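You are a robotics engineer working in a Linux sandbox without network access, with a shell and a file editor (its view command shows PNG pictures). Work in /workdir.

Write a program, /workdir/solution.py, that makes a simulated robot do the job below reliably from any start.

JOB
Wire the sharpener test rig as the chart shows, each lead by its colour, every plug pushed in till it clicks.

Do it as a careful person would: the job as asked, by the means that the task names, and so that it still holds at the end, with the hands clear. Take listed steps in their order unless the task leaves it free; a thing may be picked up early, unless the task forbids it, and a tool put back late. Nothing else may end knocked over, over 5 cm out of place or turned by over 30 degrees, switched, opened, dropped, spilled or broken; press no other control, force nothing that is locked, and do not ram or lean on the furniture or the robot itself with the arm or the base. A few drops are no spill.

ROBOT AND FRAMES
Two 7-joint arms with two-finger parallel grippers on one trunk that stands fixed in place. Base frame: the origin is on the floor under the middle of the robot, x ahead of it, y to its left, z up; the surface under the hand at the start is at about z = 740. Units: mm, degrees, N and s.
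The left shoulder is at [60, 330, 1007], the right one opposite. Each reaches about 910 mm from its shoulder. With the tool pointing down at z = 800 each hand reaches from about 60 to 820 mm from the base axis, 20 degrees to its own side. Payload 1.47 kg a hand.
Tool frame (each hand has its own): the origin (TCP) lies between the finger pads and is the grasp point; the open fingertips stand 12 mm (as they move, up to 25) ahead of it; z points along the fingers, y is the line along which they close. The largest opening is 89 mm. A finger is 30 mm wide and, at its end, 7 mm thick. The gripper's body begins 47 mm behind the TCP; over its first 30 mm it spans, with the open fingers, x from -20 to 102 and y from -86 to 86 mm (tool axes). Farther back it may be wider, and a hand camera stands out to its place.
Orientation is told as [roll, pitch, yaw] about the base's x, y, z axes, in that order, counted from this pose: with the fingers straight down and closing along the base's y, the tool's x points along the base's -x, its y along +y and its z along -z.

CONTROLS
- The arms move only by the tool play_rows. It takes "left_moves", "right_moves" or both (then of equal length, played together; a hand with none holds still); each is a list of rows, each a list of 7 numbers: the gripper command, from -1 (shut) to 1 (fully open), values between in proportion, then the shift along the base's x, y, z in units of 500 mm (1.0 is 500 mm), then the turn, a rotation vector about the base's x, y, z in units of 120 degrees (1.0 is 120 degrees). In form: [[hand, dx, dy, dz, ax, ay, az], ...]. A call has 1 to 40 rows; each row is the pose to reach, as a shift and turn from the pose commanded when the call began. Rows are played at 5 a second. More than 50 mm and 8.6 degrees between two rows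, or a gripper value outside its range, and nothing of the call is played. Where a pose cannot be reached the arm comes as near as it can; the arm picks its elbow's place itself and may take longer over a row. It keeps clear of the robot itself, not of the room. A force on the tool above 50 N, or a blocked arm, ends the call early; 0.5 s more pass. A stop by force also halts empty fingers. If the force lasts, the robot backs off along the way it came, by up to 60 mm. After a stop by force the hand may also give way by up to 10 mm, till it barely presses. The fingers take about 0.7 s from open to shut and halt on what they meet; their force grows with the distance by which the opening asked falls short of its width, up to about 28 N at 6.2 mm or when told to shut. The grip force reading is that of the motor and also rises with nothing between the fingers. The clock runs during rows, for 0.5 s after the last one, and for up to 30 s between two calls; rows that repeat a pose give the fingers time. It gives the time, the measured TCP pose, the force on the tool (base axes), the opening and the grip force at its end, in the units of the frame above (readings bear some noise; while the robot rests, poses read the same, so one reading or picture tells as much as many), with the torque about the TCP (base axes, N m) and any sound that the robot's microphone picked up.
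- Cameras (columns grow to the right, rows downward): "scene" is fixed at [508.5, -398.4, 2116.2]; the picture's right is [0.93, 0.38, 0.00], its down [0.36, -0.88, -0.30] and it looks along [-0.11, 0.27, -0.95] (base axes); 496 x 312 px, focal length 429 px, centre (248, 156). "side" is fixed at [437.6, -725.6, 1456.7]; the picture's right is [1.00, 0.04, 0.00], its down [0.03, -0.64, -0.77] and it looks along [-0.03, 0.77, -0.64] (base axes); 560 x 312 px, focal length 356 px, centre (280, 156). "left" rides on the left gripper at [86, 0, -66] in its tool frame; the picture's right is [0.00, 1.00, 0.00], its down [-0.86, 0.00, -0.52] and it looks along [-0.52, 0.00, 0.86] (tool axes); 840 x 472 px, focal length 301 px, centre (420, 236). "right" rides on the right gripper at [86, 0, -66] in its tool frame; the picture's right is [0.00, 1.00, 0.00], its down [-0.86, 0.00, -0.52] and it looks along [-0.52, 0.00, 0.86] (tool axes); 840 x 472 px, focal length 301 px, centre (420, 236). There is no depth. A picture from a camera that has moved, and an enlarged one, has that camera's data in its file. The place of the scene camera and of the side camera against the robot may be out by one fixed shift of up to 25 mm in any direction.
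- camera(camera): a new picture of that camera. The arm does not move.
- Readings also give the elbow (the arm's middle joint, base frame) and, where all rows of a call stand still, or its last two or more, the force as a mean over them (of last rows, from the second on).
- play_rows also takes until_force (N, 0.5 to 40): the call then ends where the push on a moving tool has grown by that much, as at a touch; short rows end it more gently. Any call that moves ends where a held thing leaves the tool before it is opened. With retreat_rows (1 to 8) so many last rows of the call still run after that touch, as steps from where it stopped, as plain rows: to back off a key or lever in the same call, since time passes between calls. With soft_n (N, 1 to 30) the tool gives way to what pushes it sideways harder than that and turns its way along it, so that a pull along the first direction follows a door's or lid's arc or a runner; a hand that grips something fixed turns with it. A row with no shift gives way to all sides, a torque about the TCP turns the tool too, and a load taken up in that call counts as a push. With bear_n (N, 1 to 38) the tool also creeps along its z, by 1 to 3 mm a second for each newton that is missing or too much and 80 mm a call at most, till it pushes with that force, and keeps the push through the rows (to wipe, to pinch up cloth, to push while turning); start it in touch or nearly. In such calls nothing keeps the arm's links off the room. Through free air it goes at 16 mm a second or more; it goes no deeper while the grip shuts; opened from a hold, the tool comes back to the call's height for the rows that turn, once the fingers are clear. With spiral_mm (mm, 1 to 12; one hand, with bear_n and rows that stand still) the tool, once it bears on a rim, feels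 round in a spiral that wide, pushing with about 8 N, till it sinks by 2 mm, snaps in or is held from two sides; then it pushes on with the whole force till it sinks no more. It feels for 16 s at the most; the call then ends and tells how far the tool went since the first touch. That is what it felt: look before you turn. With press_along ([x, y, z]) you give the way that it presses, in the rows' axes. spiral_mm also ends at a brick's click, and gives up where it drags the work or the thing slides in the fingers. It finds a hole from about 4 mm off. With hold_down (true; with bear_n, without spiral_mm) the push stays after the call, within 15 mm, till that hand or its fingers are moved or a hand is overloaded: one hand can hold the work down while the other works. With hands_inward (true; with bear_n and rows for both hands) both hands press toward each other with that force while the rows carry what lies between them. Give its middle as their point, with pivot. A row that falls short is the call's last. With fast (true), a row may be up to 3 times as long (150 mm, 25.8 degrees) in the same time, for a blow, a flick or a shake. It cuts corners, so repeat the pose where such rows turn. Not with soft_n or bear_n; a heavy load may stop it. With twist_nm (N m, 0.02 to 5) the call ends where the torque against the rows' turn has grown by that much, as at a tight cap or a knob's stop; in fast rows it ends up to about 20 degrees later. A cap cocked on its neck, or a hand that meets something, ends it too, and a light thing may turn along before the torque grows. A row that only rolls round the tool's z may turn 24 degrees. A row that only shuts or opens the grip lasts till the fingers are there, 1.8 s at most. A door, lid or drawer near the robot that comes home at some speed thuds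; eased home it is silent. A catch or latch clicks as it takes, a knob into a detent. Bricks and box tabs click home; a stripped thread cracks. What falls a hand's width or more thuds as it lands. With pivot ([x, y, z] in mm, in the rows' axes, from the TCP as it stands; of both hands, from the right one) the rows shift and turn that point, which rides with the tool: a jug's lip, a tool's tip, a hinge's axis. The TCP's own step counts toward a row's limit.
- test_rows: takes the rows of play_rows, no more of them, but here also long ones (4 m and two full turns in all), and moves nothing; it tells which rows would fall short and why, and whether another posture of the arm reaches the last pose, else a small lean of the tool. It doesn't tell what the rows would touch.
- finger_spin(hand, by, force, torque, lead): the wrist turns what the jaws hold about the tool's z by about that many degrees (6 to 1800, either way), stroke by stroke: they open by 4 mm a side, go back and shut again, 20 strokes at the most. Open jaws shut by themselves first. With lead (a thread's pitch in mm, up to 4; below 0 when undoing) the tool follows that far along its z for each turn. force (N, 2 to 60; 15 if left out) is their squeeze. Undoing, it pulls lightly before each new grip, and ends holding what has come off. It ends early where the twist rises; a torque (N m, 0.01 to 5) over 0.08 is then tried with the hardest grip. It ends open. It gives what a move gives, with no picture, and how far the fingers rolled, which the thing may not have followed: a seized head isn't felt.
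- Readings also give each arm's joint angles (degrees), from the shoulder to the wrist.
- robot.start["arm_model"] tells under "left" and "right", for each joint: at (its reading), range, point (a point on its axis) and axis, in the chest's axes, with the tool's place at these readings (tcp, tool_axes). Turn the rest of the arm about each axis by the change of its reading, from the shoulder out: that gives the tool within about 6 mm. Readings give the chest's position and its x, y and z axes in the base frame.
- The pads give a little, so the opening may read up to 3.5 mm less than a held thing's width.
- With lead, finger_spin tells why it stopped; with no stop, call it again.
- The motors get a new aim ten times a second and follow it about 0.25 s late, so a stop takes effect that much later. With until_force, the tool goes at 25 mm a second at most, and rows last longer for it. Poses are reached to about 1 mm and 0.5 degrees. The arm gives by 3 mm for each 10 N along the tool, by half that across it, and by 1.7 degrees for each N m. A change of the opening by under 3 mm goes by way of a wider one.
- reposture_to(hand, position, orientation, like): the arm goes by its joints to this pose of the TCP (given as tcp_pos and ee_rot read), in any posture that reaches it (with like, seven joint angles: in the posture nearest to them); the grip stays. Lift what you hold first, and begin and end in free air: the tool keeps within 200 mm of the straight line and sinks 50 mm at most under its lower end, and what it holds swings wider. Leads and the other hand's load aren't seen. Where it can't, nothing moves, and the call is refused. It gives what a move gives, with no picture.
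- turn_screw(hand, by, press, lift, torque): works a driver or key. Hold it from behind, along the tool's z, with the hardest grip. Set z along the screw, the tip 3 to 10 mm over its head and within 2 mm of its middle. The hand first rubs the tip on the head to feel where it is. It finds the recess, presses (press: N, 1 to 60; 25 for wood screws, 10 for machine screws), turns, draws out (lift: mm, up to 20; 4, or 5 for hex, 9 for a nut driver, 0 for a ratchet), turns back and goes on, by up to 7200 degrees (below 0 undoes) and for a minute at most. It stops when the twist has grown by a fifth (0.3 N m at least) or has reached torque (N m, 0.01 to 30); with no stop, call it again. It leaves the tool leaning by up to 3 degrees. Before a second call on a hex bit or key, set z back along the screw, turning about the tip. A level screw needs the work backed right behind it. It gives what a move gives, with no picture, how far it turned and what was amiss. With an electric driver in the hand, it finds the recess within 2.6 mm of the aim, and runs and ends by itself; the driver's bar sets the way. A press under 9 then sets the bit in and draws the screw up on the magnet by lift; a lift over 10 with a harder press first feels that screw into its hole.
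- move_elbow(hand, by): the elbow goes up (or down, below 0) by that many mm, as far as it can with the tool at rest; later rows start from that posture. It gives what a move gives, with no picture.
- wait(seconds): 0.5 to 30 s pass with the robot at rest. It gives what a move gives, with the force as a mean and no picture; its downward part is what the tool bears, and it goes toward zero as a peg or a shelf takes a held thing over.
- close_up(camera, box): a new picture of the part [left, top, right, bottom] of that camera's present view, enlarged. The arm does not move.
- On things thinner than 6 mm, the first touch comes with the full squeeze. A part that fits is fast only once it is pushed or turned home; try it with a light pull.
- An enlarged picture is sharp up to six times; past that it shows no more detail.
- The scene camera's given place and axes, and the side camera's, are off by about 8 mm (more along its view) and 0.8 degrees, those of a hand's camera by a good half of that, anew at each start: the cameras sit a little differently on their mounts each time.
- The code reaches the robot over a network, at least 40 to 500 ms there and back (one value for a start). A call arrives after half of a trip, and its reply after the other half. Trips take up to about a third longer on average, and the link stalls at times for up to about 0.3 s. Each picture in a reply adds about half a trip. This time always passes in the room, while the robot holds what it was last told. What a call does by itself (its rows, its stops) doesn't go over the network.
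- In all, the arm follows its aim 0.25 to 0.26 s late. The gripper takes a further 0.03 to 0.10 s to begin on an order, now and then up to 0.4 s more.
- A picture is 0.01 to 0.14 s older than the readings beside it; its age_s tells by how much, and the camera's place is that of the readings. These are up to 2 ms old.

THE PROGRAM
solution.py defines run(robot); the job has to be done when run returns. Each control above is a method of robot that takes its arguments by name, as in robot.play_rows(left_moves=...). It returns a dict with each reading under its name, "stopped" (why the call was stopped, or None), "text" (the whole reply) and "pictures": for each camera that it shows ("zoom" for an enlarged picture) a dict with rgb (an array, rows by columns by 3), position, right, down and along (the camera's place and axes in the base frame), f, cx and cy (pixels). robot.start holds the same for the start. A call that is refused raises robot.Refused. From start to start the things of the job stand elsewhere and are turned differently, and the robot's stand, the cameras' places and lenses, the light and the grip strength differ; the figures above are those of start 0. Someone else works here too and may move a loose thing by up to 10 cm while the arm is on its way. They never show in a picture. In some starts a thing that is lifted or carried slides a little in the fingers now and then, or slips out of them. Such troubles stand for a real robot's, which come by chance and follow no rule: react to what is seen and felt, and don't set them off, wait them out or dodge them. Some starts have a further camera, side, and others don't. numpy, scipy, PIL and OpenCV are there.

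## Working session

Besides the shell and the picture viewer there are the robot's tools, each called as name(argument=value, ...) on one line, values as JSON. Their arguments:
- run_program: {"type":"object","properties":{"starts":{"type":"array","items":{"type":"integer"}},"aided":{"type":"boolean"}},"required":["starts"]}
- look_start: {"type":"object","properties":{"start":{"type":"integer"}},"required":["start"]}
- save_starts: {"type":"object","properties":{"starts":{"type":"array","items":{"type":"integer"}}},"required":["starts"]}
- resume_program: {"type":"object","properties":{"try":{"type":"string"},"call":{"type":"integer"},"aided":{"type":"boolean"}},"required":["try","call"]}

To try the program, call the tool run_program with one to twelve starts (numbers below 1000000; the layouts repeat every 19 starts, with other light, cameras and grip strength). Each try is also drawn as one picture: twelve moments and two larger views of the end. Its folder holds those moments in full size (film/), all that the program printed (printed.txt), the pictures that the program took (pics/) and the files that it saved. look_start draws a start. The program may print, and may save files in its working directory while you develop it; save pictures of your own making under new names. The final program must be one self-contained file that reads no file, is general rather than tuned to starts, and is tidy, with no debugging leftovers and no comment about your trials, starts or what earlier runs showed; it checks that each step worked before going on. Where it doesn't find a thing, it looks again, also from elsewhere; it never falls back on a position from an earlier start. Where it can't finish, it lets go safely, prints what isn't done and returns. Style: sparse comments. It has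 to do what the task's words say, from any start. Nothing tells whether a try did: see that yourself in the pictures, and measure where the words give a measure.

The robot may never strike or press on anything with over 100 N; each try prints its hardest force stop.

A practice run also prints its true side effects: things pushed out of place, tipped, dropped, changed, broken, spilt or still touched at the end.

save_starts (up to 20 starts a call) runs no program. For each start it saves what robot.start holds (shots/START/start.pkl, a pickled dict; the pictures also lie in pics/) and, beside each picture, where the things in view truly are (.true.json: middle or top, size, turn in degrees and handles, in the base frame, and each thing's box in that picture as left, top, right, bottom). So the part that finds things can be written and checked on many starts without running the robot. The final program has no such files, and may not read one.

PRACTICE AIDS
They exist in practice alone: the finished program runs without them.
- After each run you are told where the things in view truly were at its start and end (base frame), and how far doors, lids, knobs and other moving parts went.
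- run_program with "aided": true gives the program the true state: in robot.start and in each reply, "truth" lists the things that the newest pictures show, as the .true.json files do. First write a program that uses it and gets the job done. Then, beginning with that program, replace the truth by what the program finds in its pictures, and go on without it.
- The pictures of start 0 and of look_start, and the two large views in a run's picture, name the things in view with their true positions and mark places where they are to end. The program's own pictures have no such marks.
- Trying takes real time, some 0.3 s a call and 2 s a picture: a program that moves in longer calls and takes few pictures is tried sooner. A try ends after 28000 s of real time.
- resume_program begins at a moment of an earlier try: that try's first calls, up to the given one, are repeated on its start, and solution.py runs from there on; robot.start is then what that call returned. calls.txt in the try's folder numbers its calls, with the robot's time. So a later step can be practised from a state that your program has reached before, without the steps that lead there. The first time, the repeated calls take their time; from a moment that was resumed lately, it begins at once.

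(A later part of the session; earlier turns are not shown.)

```bash
cd /workdir; head -c 29000 src/c_job.py
```

```text
def body_grip(plug):
    """The grip for plugging in: the fingers end behind the plug's shoulder and lean the wrist off the panels."""
    return fingertips_at(plug.station(-4.5) - 2.4 * UP, TILT, plug.yaw)


def strikes(grip, plugs):
    """Whether the gripper would meet one of these raised plugs on its way down."""
    for plug in plugs:
        points = plug.station(np.arange(TAIL, SHOULDER + 1, 10.0))[:, None] - np.outer([-7, 0, 15, 30, 45], UP)
        x, y, z = ((points.reshape(-1, 3) - grip[:3]) @ tool_axes(*grip[3:])).T
        fingers = (abs(x) < 23) & (abs(y) < 26 + 0.4 * (FINGER_REACH - z))
        camera = (z < -44) & (x > 0) & (x < 112) & (abs(y) < 33)
        if (fingers | camera).any():
            return True
    return False


@dataclass
class Move:
    """A way to take a plug to its socket or, with an `end`, to lay it where it is easier to take.

    `behind` tells how far behind the middle of the plug the lead is held.
    """
    cost: float
    arm: Arm
    socket: int
    plug: Plug
    grip: np.ndarray
    end: np.ndarray = None
    behind: float = 0


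class Job:
    def __init__(self, robot):
        self.robot = robot
        self.arms = [Arm(robot, 'left'), Arm(robot, 'right')]
        self.arm = self.arms[1]
        self.rig = self.chart = None
        self.views, self.in_socket, self.clicked, self.tried = [], {}, set(), []

    @property
    def home(self):
        return {socket for socket in self.clicked if self.looks_home(socket)}

    def looks_home(self, socket):
        return socket in self.in_socket and self.rig.local(self.in_socket[socket].centre)[0] < SHOULDER + 3.5

    def sockets_of(self, colour):
        return [socket for socket in range(SOCKETS) if self.chart[socket] == colour]

    def seated(self, colour):
        return [plug for socket, plug in self.in_socket.items() if self.chart[socket] == colour]

    def run(self):
        self.survey()
        self.read_chart()
        for _ in range(40):
            moves = self.look_for_moves()
            if len(self.home) == SOCKETS:
                return
            move = next((move for move in moves if self.approach(move)), None)
            if move is None:
                raise Trouble('no plug that is still loose can be seen and reached')
            if not self.perform(move) or move.end is not None:
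                self.tried.append(move)
        raise Trouble('too many attempts failed')

    # Getting to know the rig

    def survey(self):
        for x, y, z, tilt in ((360, 200, 1020, 28), (420, 240, 1060, 24), (330, 170, 1090, 18)):
            waiting = self.arms
            for _ in range(2):
                waiting = [arm for arm in waiting if not arm.travel(np.array([x, -y * arm.side, z, tilt, 0.0]))]
            shots = [(arm.hand, arm.picture()) for arm in self.arms]
            sockets = find_sockets([View(picture) for _, picture in shots])
            if sockets is None:
                continue
            self.rig = Rig(sockets)
            for stand in ((110, 140, 20, 30), (130, 130, 36, 10), (140, 320, 32, 0)):
                self.face_rig(*stand)
                shots += [(arm.hand, arm.picture()) for arm in self.arms]
            _, mounts, _ = calibrate(shots, sockets, {arm.hand: arm.mount for arm in self.arms})
            sockets = find_sockets([View(picture, mounts[hand]) for hand, picture in shots[:2] + shots[-2:]])
            if sockets is None:
                continue
            self.rig, mounts, sure = calibrate(shots, sockets, mounts)
            if sure:
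                for arm, (_, picture) in zip(self.arms, shots):
                    view = View(picture, mounts[arm.hand])
                    view.balance(self.bench_points)
                    arm.mount, arm.white = mounts[arm.hand], view.white
                return
        raise Trouble('the sockets were not found')

    @property
    def bench_points(self):
        return self.rig.at(grid(np.arange(30, 290, 10), np.arange(-320, 400, 10), [0])[:, :, 0])

    def face_rig(self, gap, height, tilt, splay, aside=0):
        middle = np.clip(self.rig.origin[1] - 15, -35, 65) + aside - self.rig.origin[1]
        move_together(self.robot, {arm: np.r_[self.rig.at([gap, middle - 165 * arm.side, height]), tilt,
                                              self.rig.yaw - splay * arm.side] for arm in self.arms})

    def read_chart(self):
        for stand in ((140, 360, 30, 5, 50), (170, 380, 36, 5, -50), (120, 400, 20, 10, 0), None):
            for arm in self.arms:
                self.chart = read_chart(arm.close_up(self.rig.at([-270, 0, 130]), 200), self.rig)
                if self.chart is not None:
                    return
            if stand is not None:
                self.face_rig(*stand)
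        raise Trouble('the chart could not be read')

    # Looking

    def take_turn(self, arm):
        for other in self.arms:
            if other is not arm:
                other.park()
        self.arm = arm

    def look(self, arm, back):
        self.take_turn(arm)
        for y in sorted((30 * arm.side, -230 * arm.side), key=lambda y: abs(y - arm.position[1])):
            arm.travel(np.r_[self.rig.at([124 + back, y - self.rig.origin[1], 320]), -8, self.rig.yaw])
            self.views.append(arm.view(self.bench_points))
        for socket, colour in enumerate(self.chart):
            views = showing(self.views, self.rig.seated(socket))
            if views:
                self.in_socket[socket] = plug_in_socket(views, self.rig, colour, socket)
        self.in_socket = {socket: plug for socket, plug in self.in_socket.items() if plug is not None}

    def look_for_moves(self):
        """The moves that are open, best first; looks from more places while something is unclear."""
        self.views, moves = [], []
        order = sorted(self.arms, key=lambda arm: arm is not self.arm)
        for count, (arm, back) in enumerate([(order[0], 0), (order[1], 0), (order[1], 80), (order[0], 80)], 1):
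            self.look(arm, back)
            if len(self.home) == SOCKETS:
                if all(showing(self.views, plug) for plug in self.in_socket.values()):
                    break
            elif count > 1 or self.home == self.clicked:
                moves = sorted(self.moves(lay=count > 1), key=lambda move: move.cost)
                if moves and moves[0].cost < (500, 1500, 1500, np.inf)[count - 1]:
                    break
        self.clicked = self.home
        return moves

    # Choosing

    def clearance(self, pose):
        """The room between the gripper and the instruments."""
        gap, _, height = self.rig.local(pose[:3] + GRIPPER @ tool_axes(*pose[3:]).T).T
        return gap[height < BOX_HEIGHT + 10].min(initial=np.inf)

    def cramped(self, grip, seated):
        return self.clearance(grip) < 5 or strikes(grip, seated)

    def crowded(self, places, colours, plug=None):
        """Where leads of these colours lie at or hang over these places on the bench."""
        return occupied(self.views, self.rig, places, {name: 50 if self.seated(name) else 13 for name in colours}, plug)

    def patch(self, point, yaw, along, across):
        axes = np.array([heading(yaw), heading(yaw + 90)])
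        return np.r_[point[:2], self.rig.bench] + grid(along, across) @ axes

    def hindrances(self, grips, colour, plug):
        """What each grip costs for the cables under or, worse, between the fingers."""
        along, across = np.arange(-16, 17, 2), np.arange(-18, 19, 2)
        places = np.array([self.patch(fingertips(grip), grip[4], along, across) for grip in grips])
        taken = self.crowded(places, COLOURS.keys() - {colour}, plug)
        taken |= occupied(self.views, self.rig, places, {colour: 13}, plug) & (abs(across) > 11)
        costs = 2000 * taken.mean((1, 2)) + 900 * (taken[..., abs(across) < 11].sum((1, 2)) > 3)
        return np.where([self.cramped(grip, self.in_socket.values()) for grip in grips], np.inf, costs)

    def moves(self, lay):
        for socket in self.in_socket.keys() - self.home:
            yield from self.by_either_arm(0, socket, self.in_socket[socket], body_grip(self.in_socket[socket]))
        loose = {colour: find_plugs(self.views, self.rig, colour, self.seated(colour))
                 for colour in COLOURS if len(self.seated(colour)) < 2}
        harm = {(a, b): sum(self.harm(a, loose[a], b, plug) for plug in loose[b]) for a, b in permutations(loose, 2)}
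        orders = {order: sum(harm[pair] for pair in combinations(order, 2)) for order in permutations(loose)}
        for colour, plugs in loose.items():
            empty = [socket for socket in self.sockets_of(colour) if socket not in self.in_socket]
            haste = min(cost for order, cost in orders.items() if order[0] == colour) - min(orders.values())
            for i, plug in enumerate(plugs):
                grip = body_grip(plug)
                cost = haste + self.hindrances([grip], colour, plug)[0]
                for j, socket in enumerate(empty):
                    extra = 0 if len(empty) == 1 else 500 if len(plugs) == 1 else (
                        150 + 300 * (i != j) + self.upset(socket, empty[1 - j], plugs[1 - i], i != j))
                    yield from self.by_either_arm(cost + extra, socket, plug, grip)
                if lay:
                    yield from self.laying_moves(700 + haste / 2, empty[min(i, len(empty) - 1)], plug)

    def harm(self, colour, ends, other, plug):
        """What it costs a loose plug of another lead if the lead of this colour, with these ends, is wired first."""
        left, right = self.sockets_of(colour)
        middle, half = self.rig.across[[left, right]].mean(), (self.rig.across[left] - self.rig.across[right]) / 2
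        depth = np.sqrt(max(2 * (CABLE_LENGTH / np.pi) ** 2 - half ** 2, 400))
        angles = np.linspace(0, np.pi, 30)
        loop = np.column_stack([SHOULDER - TAIL + depth * np.sin(angles), middle + half * np.cos(angles)])
        loop = np.vstack([[0, loop[0, 1]], loop, [0, loop[-1, 1]]]).astype(np.float32)
        inside = cv2.pointPolygonTest(loop, tuple(self.rig.local(plug.centre)[:2]), True)
        would_hook = inside > -20 and not any(left < socket < right for socket in self.sockets_of(other))
        swept = len(ends) == 2 and cv2.pointPolygonTest(cv2.convexHull(np.float32(
            [end.station(along)[:2] for end in ends for along in (0, -140)])), tuple(plug.centre[:2]), True) > -10
        return (200 * np.clip((45 - abs(inside)) / 25, 0, 1) + 500 * would_hook + 200 * swept
                + 500 * strikes(body_grip(plug), [self.rig.seated(left), self.rig.seated(right)]))

    def upset(self, socket, mate, partner, crossed):
        """What it costs to plug in here first: the lead's other plug is turned and dragged this way."""
        anchor = self.rig.seated(socket)
        span = np.linalg.norm(anchor.station(TAIL) - partner.station(TAIL))
        pull = (anchor.station(TAIL - 100) - partner.centre) * [1, 1, 0]
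        yaw = self.rig.yaw - np.sign(pull @ self.rig.left) * min((span - 110) / 3, 80) if span > 160 else partner.yaw
        after = Plug(partner.centre + pull * max(span - 280, 0) / np.linalg.norm(pull), yaw)
        grip = body_grip(after)
        strain = min(arm.strain([grip, carried(grip, after, self.rig.seated(mate))]) for arm in self.arms)
        apart = np.sign(mate - socket) * (self.rig.across[socket] - self.rig.local(partner.centre)[1])
        covered = 3 * max(80 - (abs(apart) if crossed else apart), 0)
        return min(strain + covered + 400 * self.cramped(grip, [anchor, *self.in_socket.values()]), 400)

    def by_either_arm(self, cost, socket, plug, grip, end=None, behind=0):
        last = carried(grip, plug, self.rig.seated(socket)) if end is None else end
        cost += 300 * sum(np.linalg.norm(grip[:3] - move.grip[:3]) < 12 for move in self.tried)
        for arm in self.arms:
            total = cost + arm.strain([grip, last]) + 30 * (arm is not self.arm)
            if total < np.inf:
                yield Move(total, arm, socket, plug, grip, end, behind)

    def laying_moves(self, cost, socket, plug):
        colour, room = self.chart[socket], self.room(socket, plug.centre)
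        holds = [(0, plug.centre, plug.yaw), (-33, plug.station(33), plug.yaw)]
        holds += [(10 * i - TAIL, point, yaw)
                  for i, (point, yaw) in enumerate(trace_cable(self.views, self.rig, colour, plug), 1)]
        options = []
        for behind, point, yaw in holds:
            spot = self.best_spot(room, colour, behind)
            for skew, flip in product((0, -18, 18) if behind > 0 else (0,), (0, 180)):
                grip = fingertips_at(np.r_[point[:2], self.rig.bench + 1], 0, yaw + flip + skew)
                end = fingertips_at(spot + UP, 0, grip[4] + wrap(self.rig.yaw - yaw))
                extra = 1.5 * abs(behind) + 2 * abs(skew) if self.clearance(end) > 5 else np.inf
                options.append((grip, end, behind, extra))
        hindrances = self.hindrances([grip for grip, *_ in options], colour, plug)
        for (grip, end, behind, extra), hindrance in zip(options, hindrances):
            yield from self.by_either_arm(cost + extra + hindrance, socket, plug, grip, end, behind)

    @cached_property
    def floor(self):
        """The bench in front of the instruments, as places 3 mm apart."""
        across = np.arange(self.rig.across[-1] - 40, self.rig.across[0] + 150, 3)
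        return self.rig.at(grid(np.arange(40, 310, 3), across, [0])[:, :, 0])

    def room(self, socket, start):
        """What it costs to lay a plug at each place: it should lie clear and near to its socket."""
        places = self.floor
        taken = self.crowded(places, COLOURS.keys() - {self.chart[socket]}).astype(np.float32)
        cost = 4000 * cv2.blur(taken, (17, 23)) + 1500 * cv2.blur(taken, (27, 37))
        cost += 0.5 * np.linalg.norm(places - self.rig.sockets[socket], axis=-1)
        cost += 0.2 * np.linalg.norm(places - start, axis=-1)
        for place in [start] + [move.plug.centre for move in self.tried if move.socket == socket]:
            cost += 5 * np.maximum(50 - np.linalg.norm(places - place, axis=-1), 0)
        gap, across, _ = np.moveaxis(self.rig.local(places), -1, 0)
        for anchor in self.seated(self.chart[socket]):
            cost += 5 * np.maximum(70 - abs(across - self.rig.local(anchor.centre)[1]), 0)
        return np.where((gap < 120) | (gap > 240) | (across < self.rig.across[-1]), np.inf, cost)

    def best_spot(self, room, colour, behind):
        """Where to put down a lead that is held so far behind its plug, within reach of the arms and the cable."""
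        spots = self.floor - min(behind, 60) * self.rig.inward
        for arm in self.arms:
            room = room + 20 * np.maximum(300 - np.linalg.norm(spots[..., :2] - arm.shoulder[:2], axis=-1), 0)
        for anchor in self.seated(colour):
            apart = np.linalg.norm(spots - anchor.station(TAIL), axis=-1)
            room = room + 50 * np.maximum(apart - 0.75 * (CABLE_LENGTH - TAIL - behind), 0)
        return spots[np.unravel_index(room.argmin(), room.shape)]

    # Acting

    def route(self, start, end, gap):
        """From one low pose to another, over the other leads and at least `gap` from the instruments."""
        def high(pose, least):
            now, across, _ = self.rig.local(pose[:3])
            return np.r_[self.rig.at([max(now, least), across, CARRY_HEIGHT]), pose[3:]]

        poses = [high(start, 85), high(end, gap), high(end, 0)]
        poses = poses[:1] + between(poses, 400, 32)
        return [shifted(pose, min(self.clearance(pose) - 12, 0) * self.rig.inward) for pose in poses] + [end]

    def way(self, move):
        """The poses from the grip to just before the socket or just above the spot; a held cable trails its plug."""
        if move.end is not None:
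            over = shifted(move.end, 50 * UP + np.clip(move.behind, 0, 50) * self.rig.inward)
            return self.route(move.grip, over, 85)[:-1] + [shifted(move.end, 15 * UP)]
        end = carried(move.grip, move.plug, self.rig.seated(move.socket, 43))
        return self.route(move.grip, end, 85 if self.seated(self.chart[move.socket]) else 120)

    def approach(self, move):
        """Brings the hand high over the plug, in a posture from which the whole move can be played."""
        arm = move.arm
        last = carried(move.grip, move.plug, self.rig.seated(move.socket, -7)) if move.end is None else move.end
        path = [shifted(move.grip, 80 * UP), move.grip, *self.way(move), last]
        self.take_turn(arm)
        arm.rise()
        return any(arm.reposture(arm.above(move.grip), like) and arm.reaches(path)
                   for like in arm.postures([move.grip, last]))

    def perform(self, move):
        arm = move.arm
        if not (self.aim(move) and self.take_hold(move)):
            worked = False
        elif move.socket in self.in_socket:
            worked = self.push_home(arm, move.socket, carried(move.grip, move.plug, self.rig.seated(move.socket)))
        elif not self.carry(move):
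            worked = self.give_up(move)
        elif move.end is not None:
            arm.move([shifted(move.end, 1.5 * UP)], 25, until_force=4)
            worked = True
        else:
            seat = self.enter(arm, move.socket)
            worked = self.give_up(move) if seat is None else self.push_home(arm, move.socket, seat)
        arm.let_go()
        return worked

    def aim(self, move):
        """Checks from close by that the lead still lies there, and corrects the grip."""
        arm, colour = move.arm, self.chart[move.socket]
        arm.opening = OPENING
        if not arm.move([shifted(move.grip, 80 * UP)]):
            return False
        view = arm.view(self.bench_points)
        if move.behind > 0:
            across = np.arange(-9, 9.1, 0.5)
            places = self.patch(fingertips(move.grip), move.grip[4], np.arange(-12, 13, 2), across) + 3 * UP
            profile = np.minimum(view.sample(view.tints[colour], places), 0.8).mean(0)
            if profile.sum() < 3:
                return False
            move.grip = shifted(move.grip, profile @ across / profile.sum() * heading(move.grip[4] + 90))
            return True
        score, plug = match_plug(view, view.layers[colour], move.plug, 8)
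        if score > 0.7:
            plug = fit_plug([view], colour, plug, np.array([3, 3, 0.2, 5, 0.2]))[0]
            move.grip, move.plug = carried(move.grip, move.plug, plug), plug
        return score > 0.7

    def take_hold(self, move):
        arm = move.arm
        lowest = (move.grip[:3] + GRIPPER @ tool_axes(*move.grip[3:]).T)[:, 2].min() - self.rig.bench
        if lowest < 2.5:
            move.grip = shifted(move.grip, (1 - lowest) * UP)
        if not arm.move([shifted(move.grip, 20 * UP)], 120):
            return False
        arm.move([move.grip], 20, until_force=5)
        if arm.position[2] > move.grip[2] + 4:
            return False
        arm.set_opening(0)
        return 12 < arm.width < 15.5 if move.behind == 0 else 0.8 < arm.width < 10

    def tangled(self, colour):
        """Whether a lead touches one that is plugged in already."""
        others = self.crowded(self.floor, {self.chart[socket] for socket in self.in_socket} - {colour})
        return (cv2.dilate(others.astype(np.uint8), np.ones((5, 5))) & self.crowded(self.floor, [colour])).any()

    def carry(self, move):
        """Draws the pin from under whatever lies on it, then follows the way; stops if a cable gets taut."""
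        arm, colour = move.arm, self.chart[move.socket]
        under = self.patch(move.plug.centre, move.plug.yaw, np.arange(SHOULDER, PIN_TIP + 8, 2), np.arange(-6, 7, 2))
        back = 40 if move.behind == 0 and self.crowded(under, COLOURS.keys() - {colour}).any() else 4
        start = shifted(move.grip, 6 * UP - back * heading(move.plug.yaw))
        start = shifted(start, min(self.clearance(start) - 5, 0) * self.rig.inward)
        guard = {'until_force': 7} if self.tangled(colour) or move.end is not None else {}
        width = arm.width
        return arm.move([start, *self.way(move)], 130, **guard) and arm.width > max(width - 3.5, 0.5)

    def give_up(self, move):
        """Lays down on a clear spot what the hand still holds."""
        arm, here = move.arm, move.arm.pose
        if arm.width > 0.5:
            spot = self.best_spot(self.room(move.socket, fingertips(here)), self.chart[move.socket], move.behind)
            end = np.r_[spot[:2], move.grip[2] + 1.5, move.grip[3], here[4]]
            arm.move(self.route(here, shifted(end, 30 * UP), 85), 130, until_force=7)
            arm.move([np.r_[arm.position[:2], end[2], arm.pose[3:]]], 25, until_force=4)
        return False

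    def held_plug(self, arm, colour):
        """The plug as it sits in the fingers, or None."""
        _, _, _, tilt, yaw = arm.pose
        offset = arm.axes @ tool_axes(TILT, 0).T @ -body_grip(Plug(np.zeros(3), 0))[:3]
        usual = Plug(arm.position + offset, yaw, tilt - TILT)
        return plug_in_fingers(arm.close_up(usual.station(3), 140), colour, usual)

    def enter(self, arm, socket):
        """Feels the pin into the socket; gives the pose at which the plug will be home, or None."""
        inward = self.rig.inward
        for search in (False, True, True):
            plug = self.held_plug(arm, self.chart[socket])
            if plug is None:
                return None
            level = arm.pose[3] - plug.pitch
            tilt = np.clip(level, TILT - 1 + 2 * search, TILT + 10)
            tip = tool_axes(tilt, self.rig.yaw) @ arm.axes.T @ (plug.station(PIN_TIP) - arm.position)
            if abs(level - tilt) > 10 or tip @ inward < 48:
                return None
            mouth = np.r_[self.rig.sockets[socket] - tip, tilt, self.rig.yaw]
            arm.move([shifted(mouth, -6 * inward), shifted(mouth, 12 * inward)], 12, until_force=6)
            if search and (arm.position - mouth[:3]) @ inward < 6:
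                arm.play([[arm.grip, 0, 0, 0, 0, 0, 0]] * 5, bear_n=9, spiral_mm=6, press_along=inward.tolist())
            if arm.width < 12:
                return None
            if (arm.position - mouth[:3]) @ inward > 6:
                return shifted(mouth, (PIN_TIP - SHOULDER) * inward)
            arm.move([shifted(mouth, -13 * inward)], 40)
        return None

    def push_home(self, arm, socket, seat):
        """Pushes till the click; a plug that looks home already and does not yield has clicked before."""
        inward, firm = self.rig.inward, False
        arm.clicked = False
        for travel in ((seat[:3] - arm.position) @ inward + 10, 8, 10):
            firm = not arm.shift(travel * inward, 20, until_force=np.clip(30 + arm.force @ inward, 5, 30))
            if arm.clicked or arm.width < 12:
                break
        arm.shift(min(arm.force @ inward, 0) / 2.5 * inward, 25)
        if arm.clicked or (firm and self.looks_home(socket)):
            self.clicked.add(socket)
            self.in_socket[socket] = self.rig.seated(socket)
        return socket in self.clicked


def run(robot):
    job = Job(robot)
    try:
        job.run()
    except (Trouble, robot.Refused) as trouble:
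        missing = ', '.join(str(socket + 1) for socket in range(SOCKETS) if socket not in job.home)
        print(f'Not done: {trouble}. Sockets without a plug clicked home, counted from the left: {missing}')
    for arm in job.arms:
        arm.let_go()
```

```bash
cd /workdir; cat devrec.py; cat summ.py; cat show.py; cat ld.py; cat mkcases.py; cat t29.py; cat t32.py; cat t21.py; ls runs; ls cases | wc -l
```

```text
import pickle as _pickle, time as _time, traceback as _tb
np.set_printoptions(precision=1, suppress=True, linewidth=200)
_run = run
_NOW = [0.0, 0]
def _fmt(x):
    if isinstance(x, Move): return f'Move({x.cost:.0f} {x.arm.hand} s{x.socket} {_fmt(x.plug)} ' + ('' if x.end is None else f'LAY b{x.behind} grip {x.grip} end {x.end}') + ')'
    if isinstance(x, Plug): return f'<{x.centre} y{x.yaw:.0f} p{x.pitch:.1f}>'
    if isinstance(x, Arm): return x.hand
    if isinstance(x, (list, tuple)): return '[' + ', '.join(map(_fmt, x)) + ']'
    if isinstance(x, (View, Rig)): return '.'
    if isinstance(x, float): return f'{x:.2f}'
    return str(x)
def _trace(name):
    f = getattr(Job, name)
    def g(self, *a, **k):
        r = f(self, *a, **k)
        arm = self.arm
        if name == 'look_for_moves':
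            print(f'--- {_NOW[0]:.0f}s #{_NOW[1]} home {sorted(self.home)} out', {s: round(float(self.rig.local(p.centre)[0] - 15), 1) for s, p in sorted(self.in_socket.items())}, len(self.views), 'views')
            for m in r[:4]: print('      ', _fmt(m))
        else:
            if name == 'survey': print(self.rig.sockets.T, [a.mount for a in self.arms])
            print(f'{_NOW[0]:.0f}s #{_NOW[1]} {name}', _fmt(a) if name in ('approach',) else '', '->', _fmt(r), '| at', arm.pose, 'w', arm.width, 'F', arm.force)
        return r
    setattr(Job, name, g)
for _n in ('survey', 'read_chart', 'look_for_moves', 'approach', 'aim', 'take_hold', 'carry', 'held_plug', 'enter', 'push_home', 'give_up'): _trace(_n)
_find = find_plugs
def find_plugs(views, rig, colour, seated):
    r = _find(views, rig, colour, seated); print('     found', colour, _fmt(r), [round(float(likeness(views, colour, p)), 2) for p in r]); return r
class _Rec:
    def __init__(s, robot):
        s._r = robot; s.start = robot.start; s.Refused = robot.Refused; s.log = []; s.t0 = _time.time()
    def __getattr__(s, name):
        def call(**kw):
            _NOW[1] += 1
            try:
                r = getattr(s._r, name)(**kw)
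            except s.Refused as e:
                s.log.append((name, kw, ('refused', str(e)), _time.time() - s.t0)); print('REFUSED', name, kw if name != 'play_rows' else '', str(e)[:200]); raise
            s.log.append((name, kw, r, _time.time() - s.t0))
            _NOW[0] = r.get('time_s', _NOW[0])
            odd = {k: str(v)[:110] for k, v in r.items() if v and (k in ('stopped', 'heard') or 'short' in k or 'reach' in k)}
            if odd: print(f'        #{_NOW[1]}', name, odd)
            return r
        return call
def run(robot):
    rec = _Rec(robot)
    try:
        _run(rec)
    except Exception:
        print(_tb.format_exc())
    finally:
        print('real', round(_time.time() - rec.t0))
        _pickle.dump((robot.start, rec.log), open('log.pkl', 'wb'))
import sys,re,os
for d in sys.argv[1:]:
    f=d+'/trace.txt' if os.path.exists(d+'/trace.txt') else d+'/printed.txt'
    print('==',d); line=''
    for l in open(f):
        l=l.rstrip()
        m=re.match(r'(\d+)s #(\d+) (\w+) (.*?)-> (.*?) \| at',l)
        if m:
            t,n,name,arg,res=m.groups()
            if name=='approach':
                if line: print(line)
                a=re.match(r'\[Move\((\d+) (\w+) s(\d) <\[(.*?)\] y(-?\d+) p(\S+?)> (LAY b-?\d+)?',arg)
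                line=f"{t}s #{n} {a[2][0]} s{a[3]} c{a[1]} ({','.join(str(round(float(x))) for x in a[4].split())}) y{a[5]} {a[7] or ''}"+('' if res=='True' else ' NOAPPROACH')
            elif res in('False','None') : line+=f' {name}#{n}!'
            elif name=='push_home': line+=' OK'
            elif name=='held_plug':
                p=float(re.search(r' p(\S+)>',res)[1])
                if abs(p)>4: line+=f' pitch{p:.0f}'
        elif 'heard' in l and "'snap'" not in l: line+=' '+l.split()[0]+re.search(r"'heard': '(.*?)'",l)[1]
        elif 'stopped' in l and 'as much as was asked' not in l and 'it sank' not in l: line+=' ['+l.split()[0]+' '+l.split('):')[-1][:40]+']'
        elif l.startswith(('Not done','Traceback','REFUSED')): line+=' '+l[:100]
    print(line)
import pickle, sys, numpy as np
start, log = pickle.load(open(sys.argv[1]+'/log.pkl','rb'))
a,b=int(sys.argv[2]),int(sys.argv[3]); hand=sys.argv[4]
for i,(n,kw,r,t) in enumerate(log,1):
    if a<=i<=b:
        if isinstance(r,tuple): print(i,n,r); continue
        k={k:(np.round(np.array(v[-1])*[1,500,500,500,120,120,120],1).tolist(),len(v)) if 'moves' in k else v for k,v in kw.items()}
        print(i,n,k if n!='reposture_to' else '', '|',r.get('time_s'),r.get(hand+'_tcp_pos'),r.get(hand+'_ee_rot'),'F',r.get(hand+'_wrist_force'),'M',r.get(hand+'_moment'),'w',r.get(hand+'_grip_width'),(r.get('stopped') or '')[:20],r.get('heard',''))
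import pickle, time, types, sys
from PIL import Image
exec(open('solution.py').read())
find_plugs=_find
def load(r): return pickle.load(open(f'runs/{r}/log.pkl','rb'))
def pic(log,n):
    name,kw,r,t=log[n-1]; p=r['pictures']; return p.get('zoom') or p[kw['camera']]
def calib(r):
    import os
    f=f'runs/{r}/cal.pkl'
    if os.path.exists(f): s,m=pickle.load(open(f,'rb')); return Rig(s),m
    start,log=load(r)
    shots=[(kw['camera'], x['pictures'][kw['camera']]) for n,kw,x,t in log[:13] if n=='camera']
    s=find_sockets([View(p) for _,p in shots[:2]])
    _,m,ok=calibrate(shots,s,{'left':np.zeros(6),'right':np.zeros(6)})
    s=find_sockets([View(p,m[h]) for h,p in shots[:2]+shots[-2:]])
    rig,m,ok=calibrate(shots,s,m); pickle.dump((rig.sockets,m),open(f,'wb')); return rig,m
def bench(rig): return rig.at(grid(np.arange(30, 290, 10), np.arange(-320, 400, 10), [0])[:, :, 0])
def view(log,n,rig,m,white=None):
    v=View(pic(log,n),m[log[n-1][1]['camera']],white)
    if log[n-1][0]=='camera': v.balance(bench(rig))
    return v
def cams(log,a,b): return [(i+1,l[0],l[1]['camera']) for i,l in enumerate(log) if a<=i+1<=b and l[0] in('camera','close_up')]
def save(name,*imgs,cols=2):
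    h=max(i.shape[0] for i in imgs); w=max(i.shape[1] for i in imgs)
    out=np.zeros((h*((len(imgs)+cols-1)//cols),w*cols,3),np.uint8)
    for k,i in enumerate(imgs):
        if i.ndim==2: i=np.dstack([np.clip(i*200,0,255).astype(np.uint8)]*3)
        out[k//cols*h:k//cols*h+i.shape[0],k%cols*w:k%cols*w+i.shape[1]]=i
    Image.fromarray(out).save('v/'+name+'.png')
# collects look cycles and in-hand close-ups of runs into cases/<run>.pkl
exec(open('ld.py').read())
import re,os
os.makedirs('cases',exist_ok=True)
CH=('red','yellow','red','green','yellow','blue','green','blue')
for r in sys.argv[1:]:
    start,log=load(r); rig,m=calib(r); looks=[]; held=[]; sock=None
    f=f'runs/{r}/trace.txt' if os.path.exists(f'runs/{r}/trace.txt') else f'runs/{r}/printed.txt'
    for l in open(f):
        a=re.match(r'--- \d+s #(\d+) home .*? out (\{.*\}) (\d+) views',l)
        if a:
            n=int(a[1]); c=[x for x in cams(log,15,n) if x[1]=='camera'][-int(a[3]):][:4]
            looks.append((n,eval(a[2]),[(pic(log,i),h) for i,_,h in c]))
        a=re.search(r'approach \[Move\(\d+ (\w+) s(\d)',l)
        if a: sock=int(a[2]); hand=a[1]
        a=re.match(r'\d+s #(\d+) held_plug',l)
        if a:
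            n=int(a[1]); w=[x for x in cams(log,15,n) if x[1]=='camera'][-1][0]
            rd=next(x[2] for x in log[n-2::-1] if isinstance(x[2],dict) and f'{hand}_tcp_pos' in x[2])
            held.append((n,CH[sock],hand,pic(log,n),view(log,w,rig,m).white,{k:v for k,v in rd.items() if k!='pictures'}))
    if r=='013_start25': looks=looks[::4]
    pickle.dump((rig.sockets,m,looks,held),open(f'cases/{r}.pkl','wb')); print(r,len(looks),len(held))
exec(open('ld.py').read())
import glob
CH=('red','yellow','red','green','yellow','blue','green','blue')
def cases(pat='*',nv=2):
    for f in sorted(glob.glob(f'cases/{pat}.pkl')):
        s,m,looks,held=pickle.load(open(f,'rb')); rig=Rig(s)
        for n,out,pics in looks:
            views=[View(p,m[h]) for p,h in pics[:nv]]
            for v in views: v.balance(bench(rig))
            yield f[6:-4],n,rig,views,{k:rig.seated(k,o) for k,o in out.items()}
if __name__=='__main__' and len(sys.argv)>1:
    res={}; t=time.time()
    for r,n,rig,views,ins in cases(sys.argv[2]):
        for c in COLOURS:
            seated=[p for k,p in ins.items() if CH[k]==c]
            if len(seated)<2:
                ps=find_plugs(views,rig,c,seated)
                res[r,n,c]=(2-len(seated),[(p.centre,p.yaw,p.pitch,likeness(views,c,p)) for p in ps])
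    pickle.dump(res,open(sys.argv[1],'wb')); print(time.time()-t, sum(a for a,b in res.values()), sum(len(b) for a,b in res.values()))
exec(open('t29.py').read().split("if __name__")[0])
BGR={'red':(255,0,0),'yellow':(255,255,0),'green':(0,255,0),'blue':(80,160,255)}
def draw(rig,views,ins):
    pts=rig.at(grid(np.arange(330,-10,-0.8),np.arange(-380,400,0.95),[3])[:,:,0])
    v=min(views,key=lambda v:abs(rig.local(v.eye)[1]))
    im=np.clip(v.sample(v.rgb,pts)*(150/v.white),0,255).astype(np.uint8)
    px=lambda p:(int((rig.local(p)[1]+380)/0.95),int((330-rig.local(p)[0])/0.8))
    for c in COLOURS:
        seated=[p for k,p in ins.items() if CH[k]==c]
        if len(seated)<2:
            for p in find_plugs(views,rig,c,seated):
                t=Trace(views,rig,c,p); pos={b:q for b,q,y in t.marks}
                for b,q,y in t.marks: cv2.circle(im,px(q),1,(255,255,255),-1)
                for b,o in t.covers:
                    cv2.circle(im,px(pos[b]),9,BGR[o],1); cv2.putText(im,f'{c[0]}{b}',np.add(px(pos[b]),(10,-5 if b<170 else 15)),0,0.45,(0,0,0),1)
    return im
if len(sys.argv)>1:
    ims=[]
    for a in sys.argv[1:]:
        run,*ns=a.split(':'); t=time.time()
        for k,(r,n,rig,views,ins) in enumerate(cases(run)):
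            if str(k) in ns: ims.append(draw(rig,views,ins))
        print(time.time()-t)
    save('a',*ims)
import pickle, time, types, sys, cProfile, pstats
exec(open('solution.py').read())
find_plugs=_find
F={0:(524,0),1:(574,-50),2:(525,0),3:(577,150),4:(572,-50),5:(630,5),6:(679,55),7:(521,-5),8:(619,50),9:(526,-50),10:(575,0),11:(626,155),12:(671,55),13:(678,40),14:(525,5),15:(530,50),16:(675,150),17:(576,55),18:(525,100)}
for n in (0,):
    start = pickle.load(open(f'shots/{n}/start.pkl','rb'))
    sockets=np.array([[F[n][0],F[n][1]+y,785.] for y in (290,190,130,30,-30,-135,-195,-310)])
    job = Job(types.SimpleNamespace(start=start)); job.rig = Rig(sockets); job.chart = ('red', 'yellow', 'red', 'green', 'yellow', 'blue', 'green', 'blue')
    job.views = [View(start['pictures'][h]) for h in ('left', 'right')]
    for v in job.views: v.balance(job.bench_points)
    pr=cProfile.Profile(); pr.enable()
    t = time.time(); moves = sorted(job.moves(True), key=lambda m: m.cost); print(n,time.time() - t, len(moves))
    pr.disable(); pstats.Stats(pr).sort_stats('cumtime').print_stats(25)
002_start16
003_start0
004_start0
005_start0
006_start0
007_start0
008_start1
008_start16
008_start18
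009_start0
010_start0
011_start0
011_start16
011_start2
012_start0
013_start19
013_start20
013_start21
013_start22
013_start23
013_start24
013_start25
013_start26
013_start27
013_start28
013_start29
013_start30
12
```

View /workdir/start0/pics/000_scene.png

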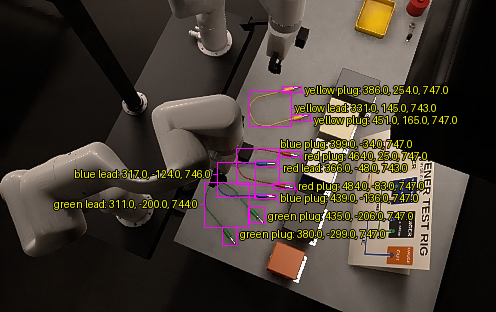

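```bash
cd /workdir; python3 summ.py runs/013_start{19,20,21,22,23,24,26,27,28,29,30} | cut -c1-200
```

```text
== runs/013_start19
 survey#13! read_chart#14!
35s #21 r s4 c192 (444,159,748) y35  OK
70s #40 l s1 c55 (379,200,747) y70  OK
106s #59 r s7 c252 (430,-140,748) y20  OK
142s #78 l s0 c459 (454,24,748) y11  carry#84! give_up#86!
192s #99 r s2 c486 (461,-91,748) y-41  OK
239s #118 l s5 c50 (363,-43,750) y97  push_home#130!
274s #138 l s5 c20 (508,-135,786) y0  OK
315s #160 l s0 c801 (431,195,748) y55 LAY b-33
344s #175 l s0 c44 (418,281,747) y48  OK Not done: no plug that is still loose can be seen and reached. Sockets without a plug clicked home, 
== runs/013_start20
 survey#13! read_chart#14!
37s #21 r s4 c150 (491,69,746) y12  OK
77s #40 l s1 c42 (469,160,746) y62  OK
112s #59 r s7 c442 (438,-190,746) y11  OK
148s #78 l s5 c421 (419,-113,748) y70  pitch-4 OK
218s #107 l s0 c608 (531,-29,746) y21  carry#113! give_up#115!
273s #128 r s2 c752 (473,-27,747) y-17 LAY b35
305s #143 r s3 c181 (465,-278,746) y-27  carry#149! give_up#151! [#153  the force on the tool passed its limit ]
364s #166 r s5 c43 (555,-186,785) y1  push_home#175!
391s #183 r s6 c193 (418,-370,746) y-50  OK
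424s #201 r s3 c12 (481,-160,746) y6  OK
466s #219 r s2 c296 (388,-8,747) y-19  OK
505s #237 r s5 c311 (559,-186,784) y0  push_home#246!
550s #260 r s5 c642 (558,-186,785) y1  push_home#269!
593s #283 r s5 c943 (559,-186,785) y1  OK Not done: no plug that is still loose can be seen and reached. Sockets without a plug clicked home, 
== runs/013_start21
 survey#13! read_chart#14!
34s #21 r s7 c223 (464,-184,747) y5  OK
71s #40 l s5 c85 (455,-84,747) y48  OK
108s #62 l s0 c209 (418,121,747) y10  OK
144s #81 r s2 c45 (415,80,747) y-50  OK
177s #99 r s3 c168 (463,-239,746) y-4  OK
228s #121 r s6 c9 (437,-231,746) y-50  OK
266s #140 l s4 c186 (434,217,748) y17  OK
309s #158 l s1 c6 (427,244,748) y62  OK
== runs/013_start22
 survey#13! read_chart#14!
36s #21 r s7 c353 (505,10,747) y-0  OK
70s #40 l s5 c122 (469,32,748) y45  OK
100s #58 l s4 c378 (500,344,747) y14  OK
130s #76 l s1 c265 (444,335,746) y54  OK
180s #102 r s2 c757 (464,155,747) y1 LAY b35
219s #118 l s3 c188 (463,-68,748) y16  carry#124! give_up#126! [#128  the force on the tool passed its limit ] [#129  the force on the tool passed its limit ] [#130  the force on the tool passed its l
276s #148 l s3 c207 (477,4,746) y9  take_hold#153!
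316s #166 r s5 c0 (554,14,786) y1  push_home#175!
342s #183 r s6 c264 (493,-166,748) y-22  OK
380s #201 r s5 c300 (558,14,786) y1  OK
425s #223 l s2 c574 (384,224,747) y-1  OK
473s #246 r s3 c812 (492,23,748) y0 LAY b75
511s #262 l s3 c38 (469,84,748) y12  OK
563s #286 l s0 c844 (515,286,747) y-49 LAY b75
594s #301 l s0 c98 (469,397,747) y8  OK
== runs/013_start23
 survey#13! read_chart#14!
35s #22 l s0 c226 (492,-56,747) y11  OK
67s #41 r s2 c48 (431,-56,747) y-81  OK
119s #65 r s7 c651 (447,-71,748) y-63  OK
166s #84 l s5 c121 (436,-98,749) y72  push_home#100!
215s #109 r s5 c41 (557,-184,786) y-0  OK
238s #125 l s1 c233 (372,107,749) y19  OK
290s #151 r s3 c500 (369,-137,747) y-66  OK
341s #176 l s4 c752 (423,82,748) y-3 LAY b35
368s #191 l s4 c74 (458,15,747) y-6  OK
414s #214 r s6 c1160 (488,83,748) y15  carry#220! give_up#222! [#224  the force on the tool passed its limit ]
461s #237 r s6 c1413 (468,98,748) y30  #242thud take_hold#242!
498s #256 r s6 c1444 (486,98,750) y24  carry#262! give_up#264!
550s #278 r s6 c191 (484,-50,775) y-67  [#284  the held thing left the tool; the comma] carry#284! give_up#284!
591s #298 r s6 c780 (488,-102,755) y-76 LAY b-33
621s #313 r s6 c31 (456,-122,748) y-53  OK
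== runs/013_start24
 survey#13! read_chart#14!
39s #21 r s4 c166 (438,69,747) y-14  OK
82s #41 l s1 c246 (472,169,748) y55  OK
124s #63 r s7 c326 (498,-159,747) y11  OK
162s #82 l s5 c304 (462,-52,748) y77  OK
218s #105 r s2 c752 (503,14,747) y3 LAY b35
252s #120 r s3 c196 (544,-208,749) y-64  pitch-8 OK
303s #139 l s2 c475 (433,74,747) y0  OK
358s #162 r s6 c750 (499,-211,747) y-75 LAY b-33 carry#168! give_up#170!
396s #178 r s6 c18 (509,-79,747) y-30  OK
454s #201 l s0 c798 (564,153,747) y-33 LAY b65
490s #216 l s0 c47 (510,249,748) y5  OK
== runs/013_start26
 survey#13! read_chart#14!
32s #21 r s7 c223 (411,-167,748) y-14  OK
65s #41 l s5 c235 (439,-76,747) y42  OK
97s #62 l s0 c209 (400,109,748) y12  OK
130s #81 r s2 c46 (408,36,750) y-65  [#94  the held thing left the tool; the comma] push_home#95!
170s #103 r s2 c16 (497,129,786) y2  OK
193s #119 r s4 c157 (451,70,747) y-8  OK
228s #137 r s6 c403 (415,-228,748) y15  OK
273s #160 l s1 c719 (459,169,747) y38 LAY b0 carry#166! give_up#168!
317s #181 r s1 c752 (413,105,747) y32 LAY b35
351s #197 l s1 c37 (398,71,747) y28  OK
389s #220 r s3 c1024 (436,-173,749) y-32  pitch-9 OK
== runs/013_start27
 survey#13! read_chart#14!
33s #22 l s4 c242 (504,243,746) y4  OK
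62s #40 l s1 c43 (467,241,746) y61  OK
94s #59 r s7 c301 (510,-103,746) y27  held_plug#66! enter#66! give_up#68!
129s #77 l s0 c366 (582,157,747) y-17  OK
167s #95 l s5 c483 (463,-17,746) y51  OK
201s #114 r s7 c302 (517,-211,746) y-13  OK
241s #137 l s2 c818 (583,78,747) y-44 LAY b55
275s #152 l s2 c113 (490,233,746) y-30  OK
302s #170 l s3 c154 (444,-163,747) y18  OK
335s #189 r s6 c175 (456,-145,746) y-75  OK
== runs/013_start28
 survey#13! read_chart#14!
33s #21 r s7 c280 (423,-200,747) y-9  held_plug#28! enter#28! give_up#30!
62s #38 r s4 c150 (453,107,749) y2  held_plug#45! enter#45! give_up#47!
100s #56 l s0 c214 (469,64,748) y-25  held_plug#63! enter#63! give_up#65!
130s #73 l s0 c174 (418,239,747) y9  OK
162s #92 r s2 c30 (410,4,747) y-55  held_plug#99! enter#99! give_up#101!
192s #109 r s2 c0 (414,67,748) y-26  held_plug#116! enter#116! give_up#118!
222s #126 r s2 c300 (415,72,748) y-24  held_plug#133! enter#133! give_up#135!
254s #143 r s2 c0 (386,30,748) y-29  OK
285s #161 r s4 c150 (384,-84,748) y-42  held_plug#168! enter#168! give_up#170!
320s #178 r s4 c150 (416,-70,748) y-12  OK
358s #198 l s1 c30 (419,143,748) y47  OK
392s #217 l s6 c254 (440,-268,747) y16  OK
444s #244 r s7 c481 (407,-356,747) y-30  held_plug#251! enter#251! give_up#253!
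478s #261 r s7 c467 (419,-362,746) y-18  held_plug#268! enter#268! give_up#270!
515s #278 r s7 c420 (369,-363,747) y-24  OK
565s #301 l s5 c750 (408,-143,747) y47 LAY b-33 take_hold#305!
603s #318 l s5 c849 (407,-142,746) y50 LAY b75
632s #333 l s3 c24 (410,-220,747) y-14  OK
673s #353 l s5 c58 (323,-189,746) y76  OK
== runs/013_start29
 survey#13! read_chart#14!
33s #21 r s7 c258 (459,-161,748) y-14  OK
65s #40 l s5 c111 (471,-98,750) y51  OK
95s #59 l s4 c162 (446,62,747) y-6  push_home#74!
130s #82 l s4 c0 (552,-31,786) y1  OK
157s #99 l s1 c12 (459,161,749) y45  OK
192s #121 l s0 c247 (509,110,748) y-0  carry#127! give_up#129!
237s #142 r s2 c819 (507,8,748) y-28 LAY b75
273s #158 l s2 c415 (453,-34,748) y4  OK
310s #176 l s3 c164 (344,-199,747) y30  OK
344s #195 r s6 c44 (395,-198,748) y-80  push_home#207!
379s #215 r s6 c14 (539,-194,785) y-1  OK
413s #235 l s0 c774 (484,180,748) y-23 LAY b45
443s #250 l s0 c46 (452,257,749) y18  OK
== runs/013_start30
 survey#13! read_chart#14!
35s #21 r s7 c171 (579,-16,748) y17  held_plug#28! enter#28! give_up#30!
70s #39 l s4 c319 (464,241,748) y19  [#51  the held thing left the tool; the comma] enter#51! give_up#51!
106s #59 l s4 c0 (589,121,780) y1  [#65  the held thing left the tool; the comma] push_home#66!
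129s #74 l s4 c300 (588,120,779) y1  take_hold#79!
151s #87 l s3 c394 (466,-62,747) y-36  OK
184s #105 l s5 c162 (533,68,747) y-8  OK
228s #124 r s7 c38 (479,-89,748) y-36  held_plug#131! enter#131! give_up#133!
268s #141 r s6 c154 (476,-39,748) y-72  OK
306s #162 r s7 c8 (528,-161,747) y-34  OK
343s #181 l s1 c323 (437,328,747) y72  push_home#196!
386s #204 l s1 c63 (603,340,784) y0  OK
432s #225 l s4 c630 (587,121,780) y1  take_hold#230!
472s #244 l s0 c782 (489,281,748) y4 LAY b35
507s #259 l s4 c113 (579,233,746) y-28  OK
560s #284 l s2 c782 (499,180,747) y4 LAY b35
612s #305 l s2 c545 (438,232,747) y2  OK
666s #329 l s0 c828 (552,313,748) y-27 LAY b65
696s #344 l s0 c94 (508,402,748) y10  pitch-4 OK
```

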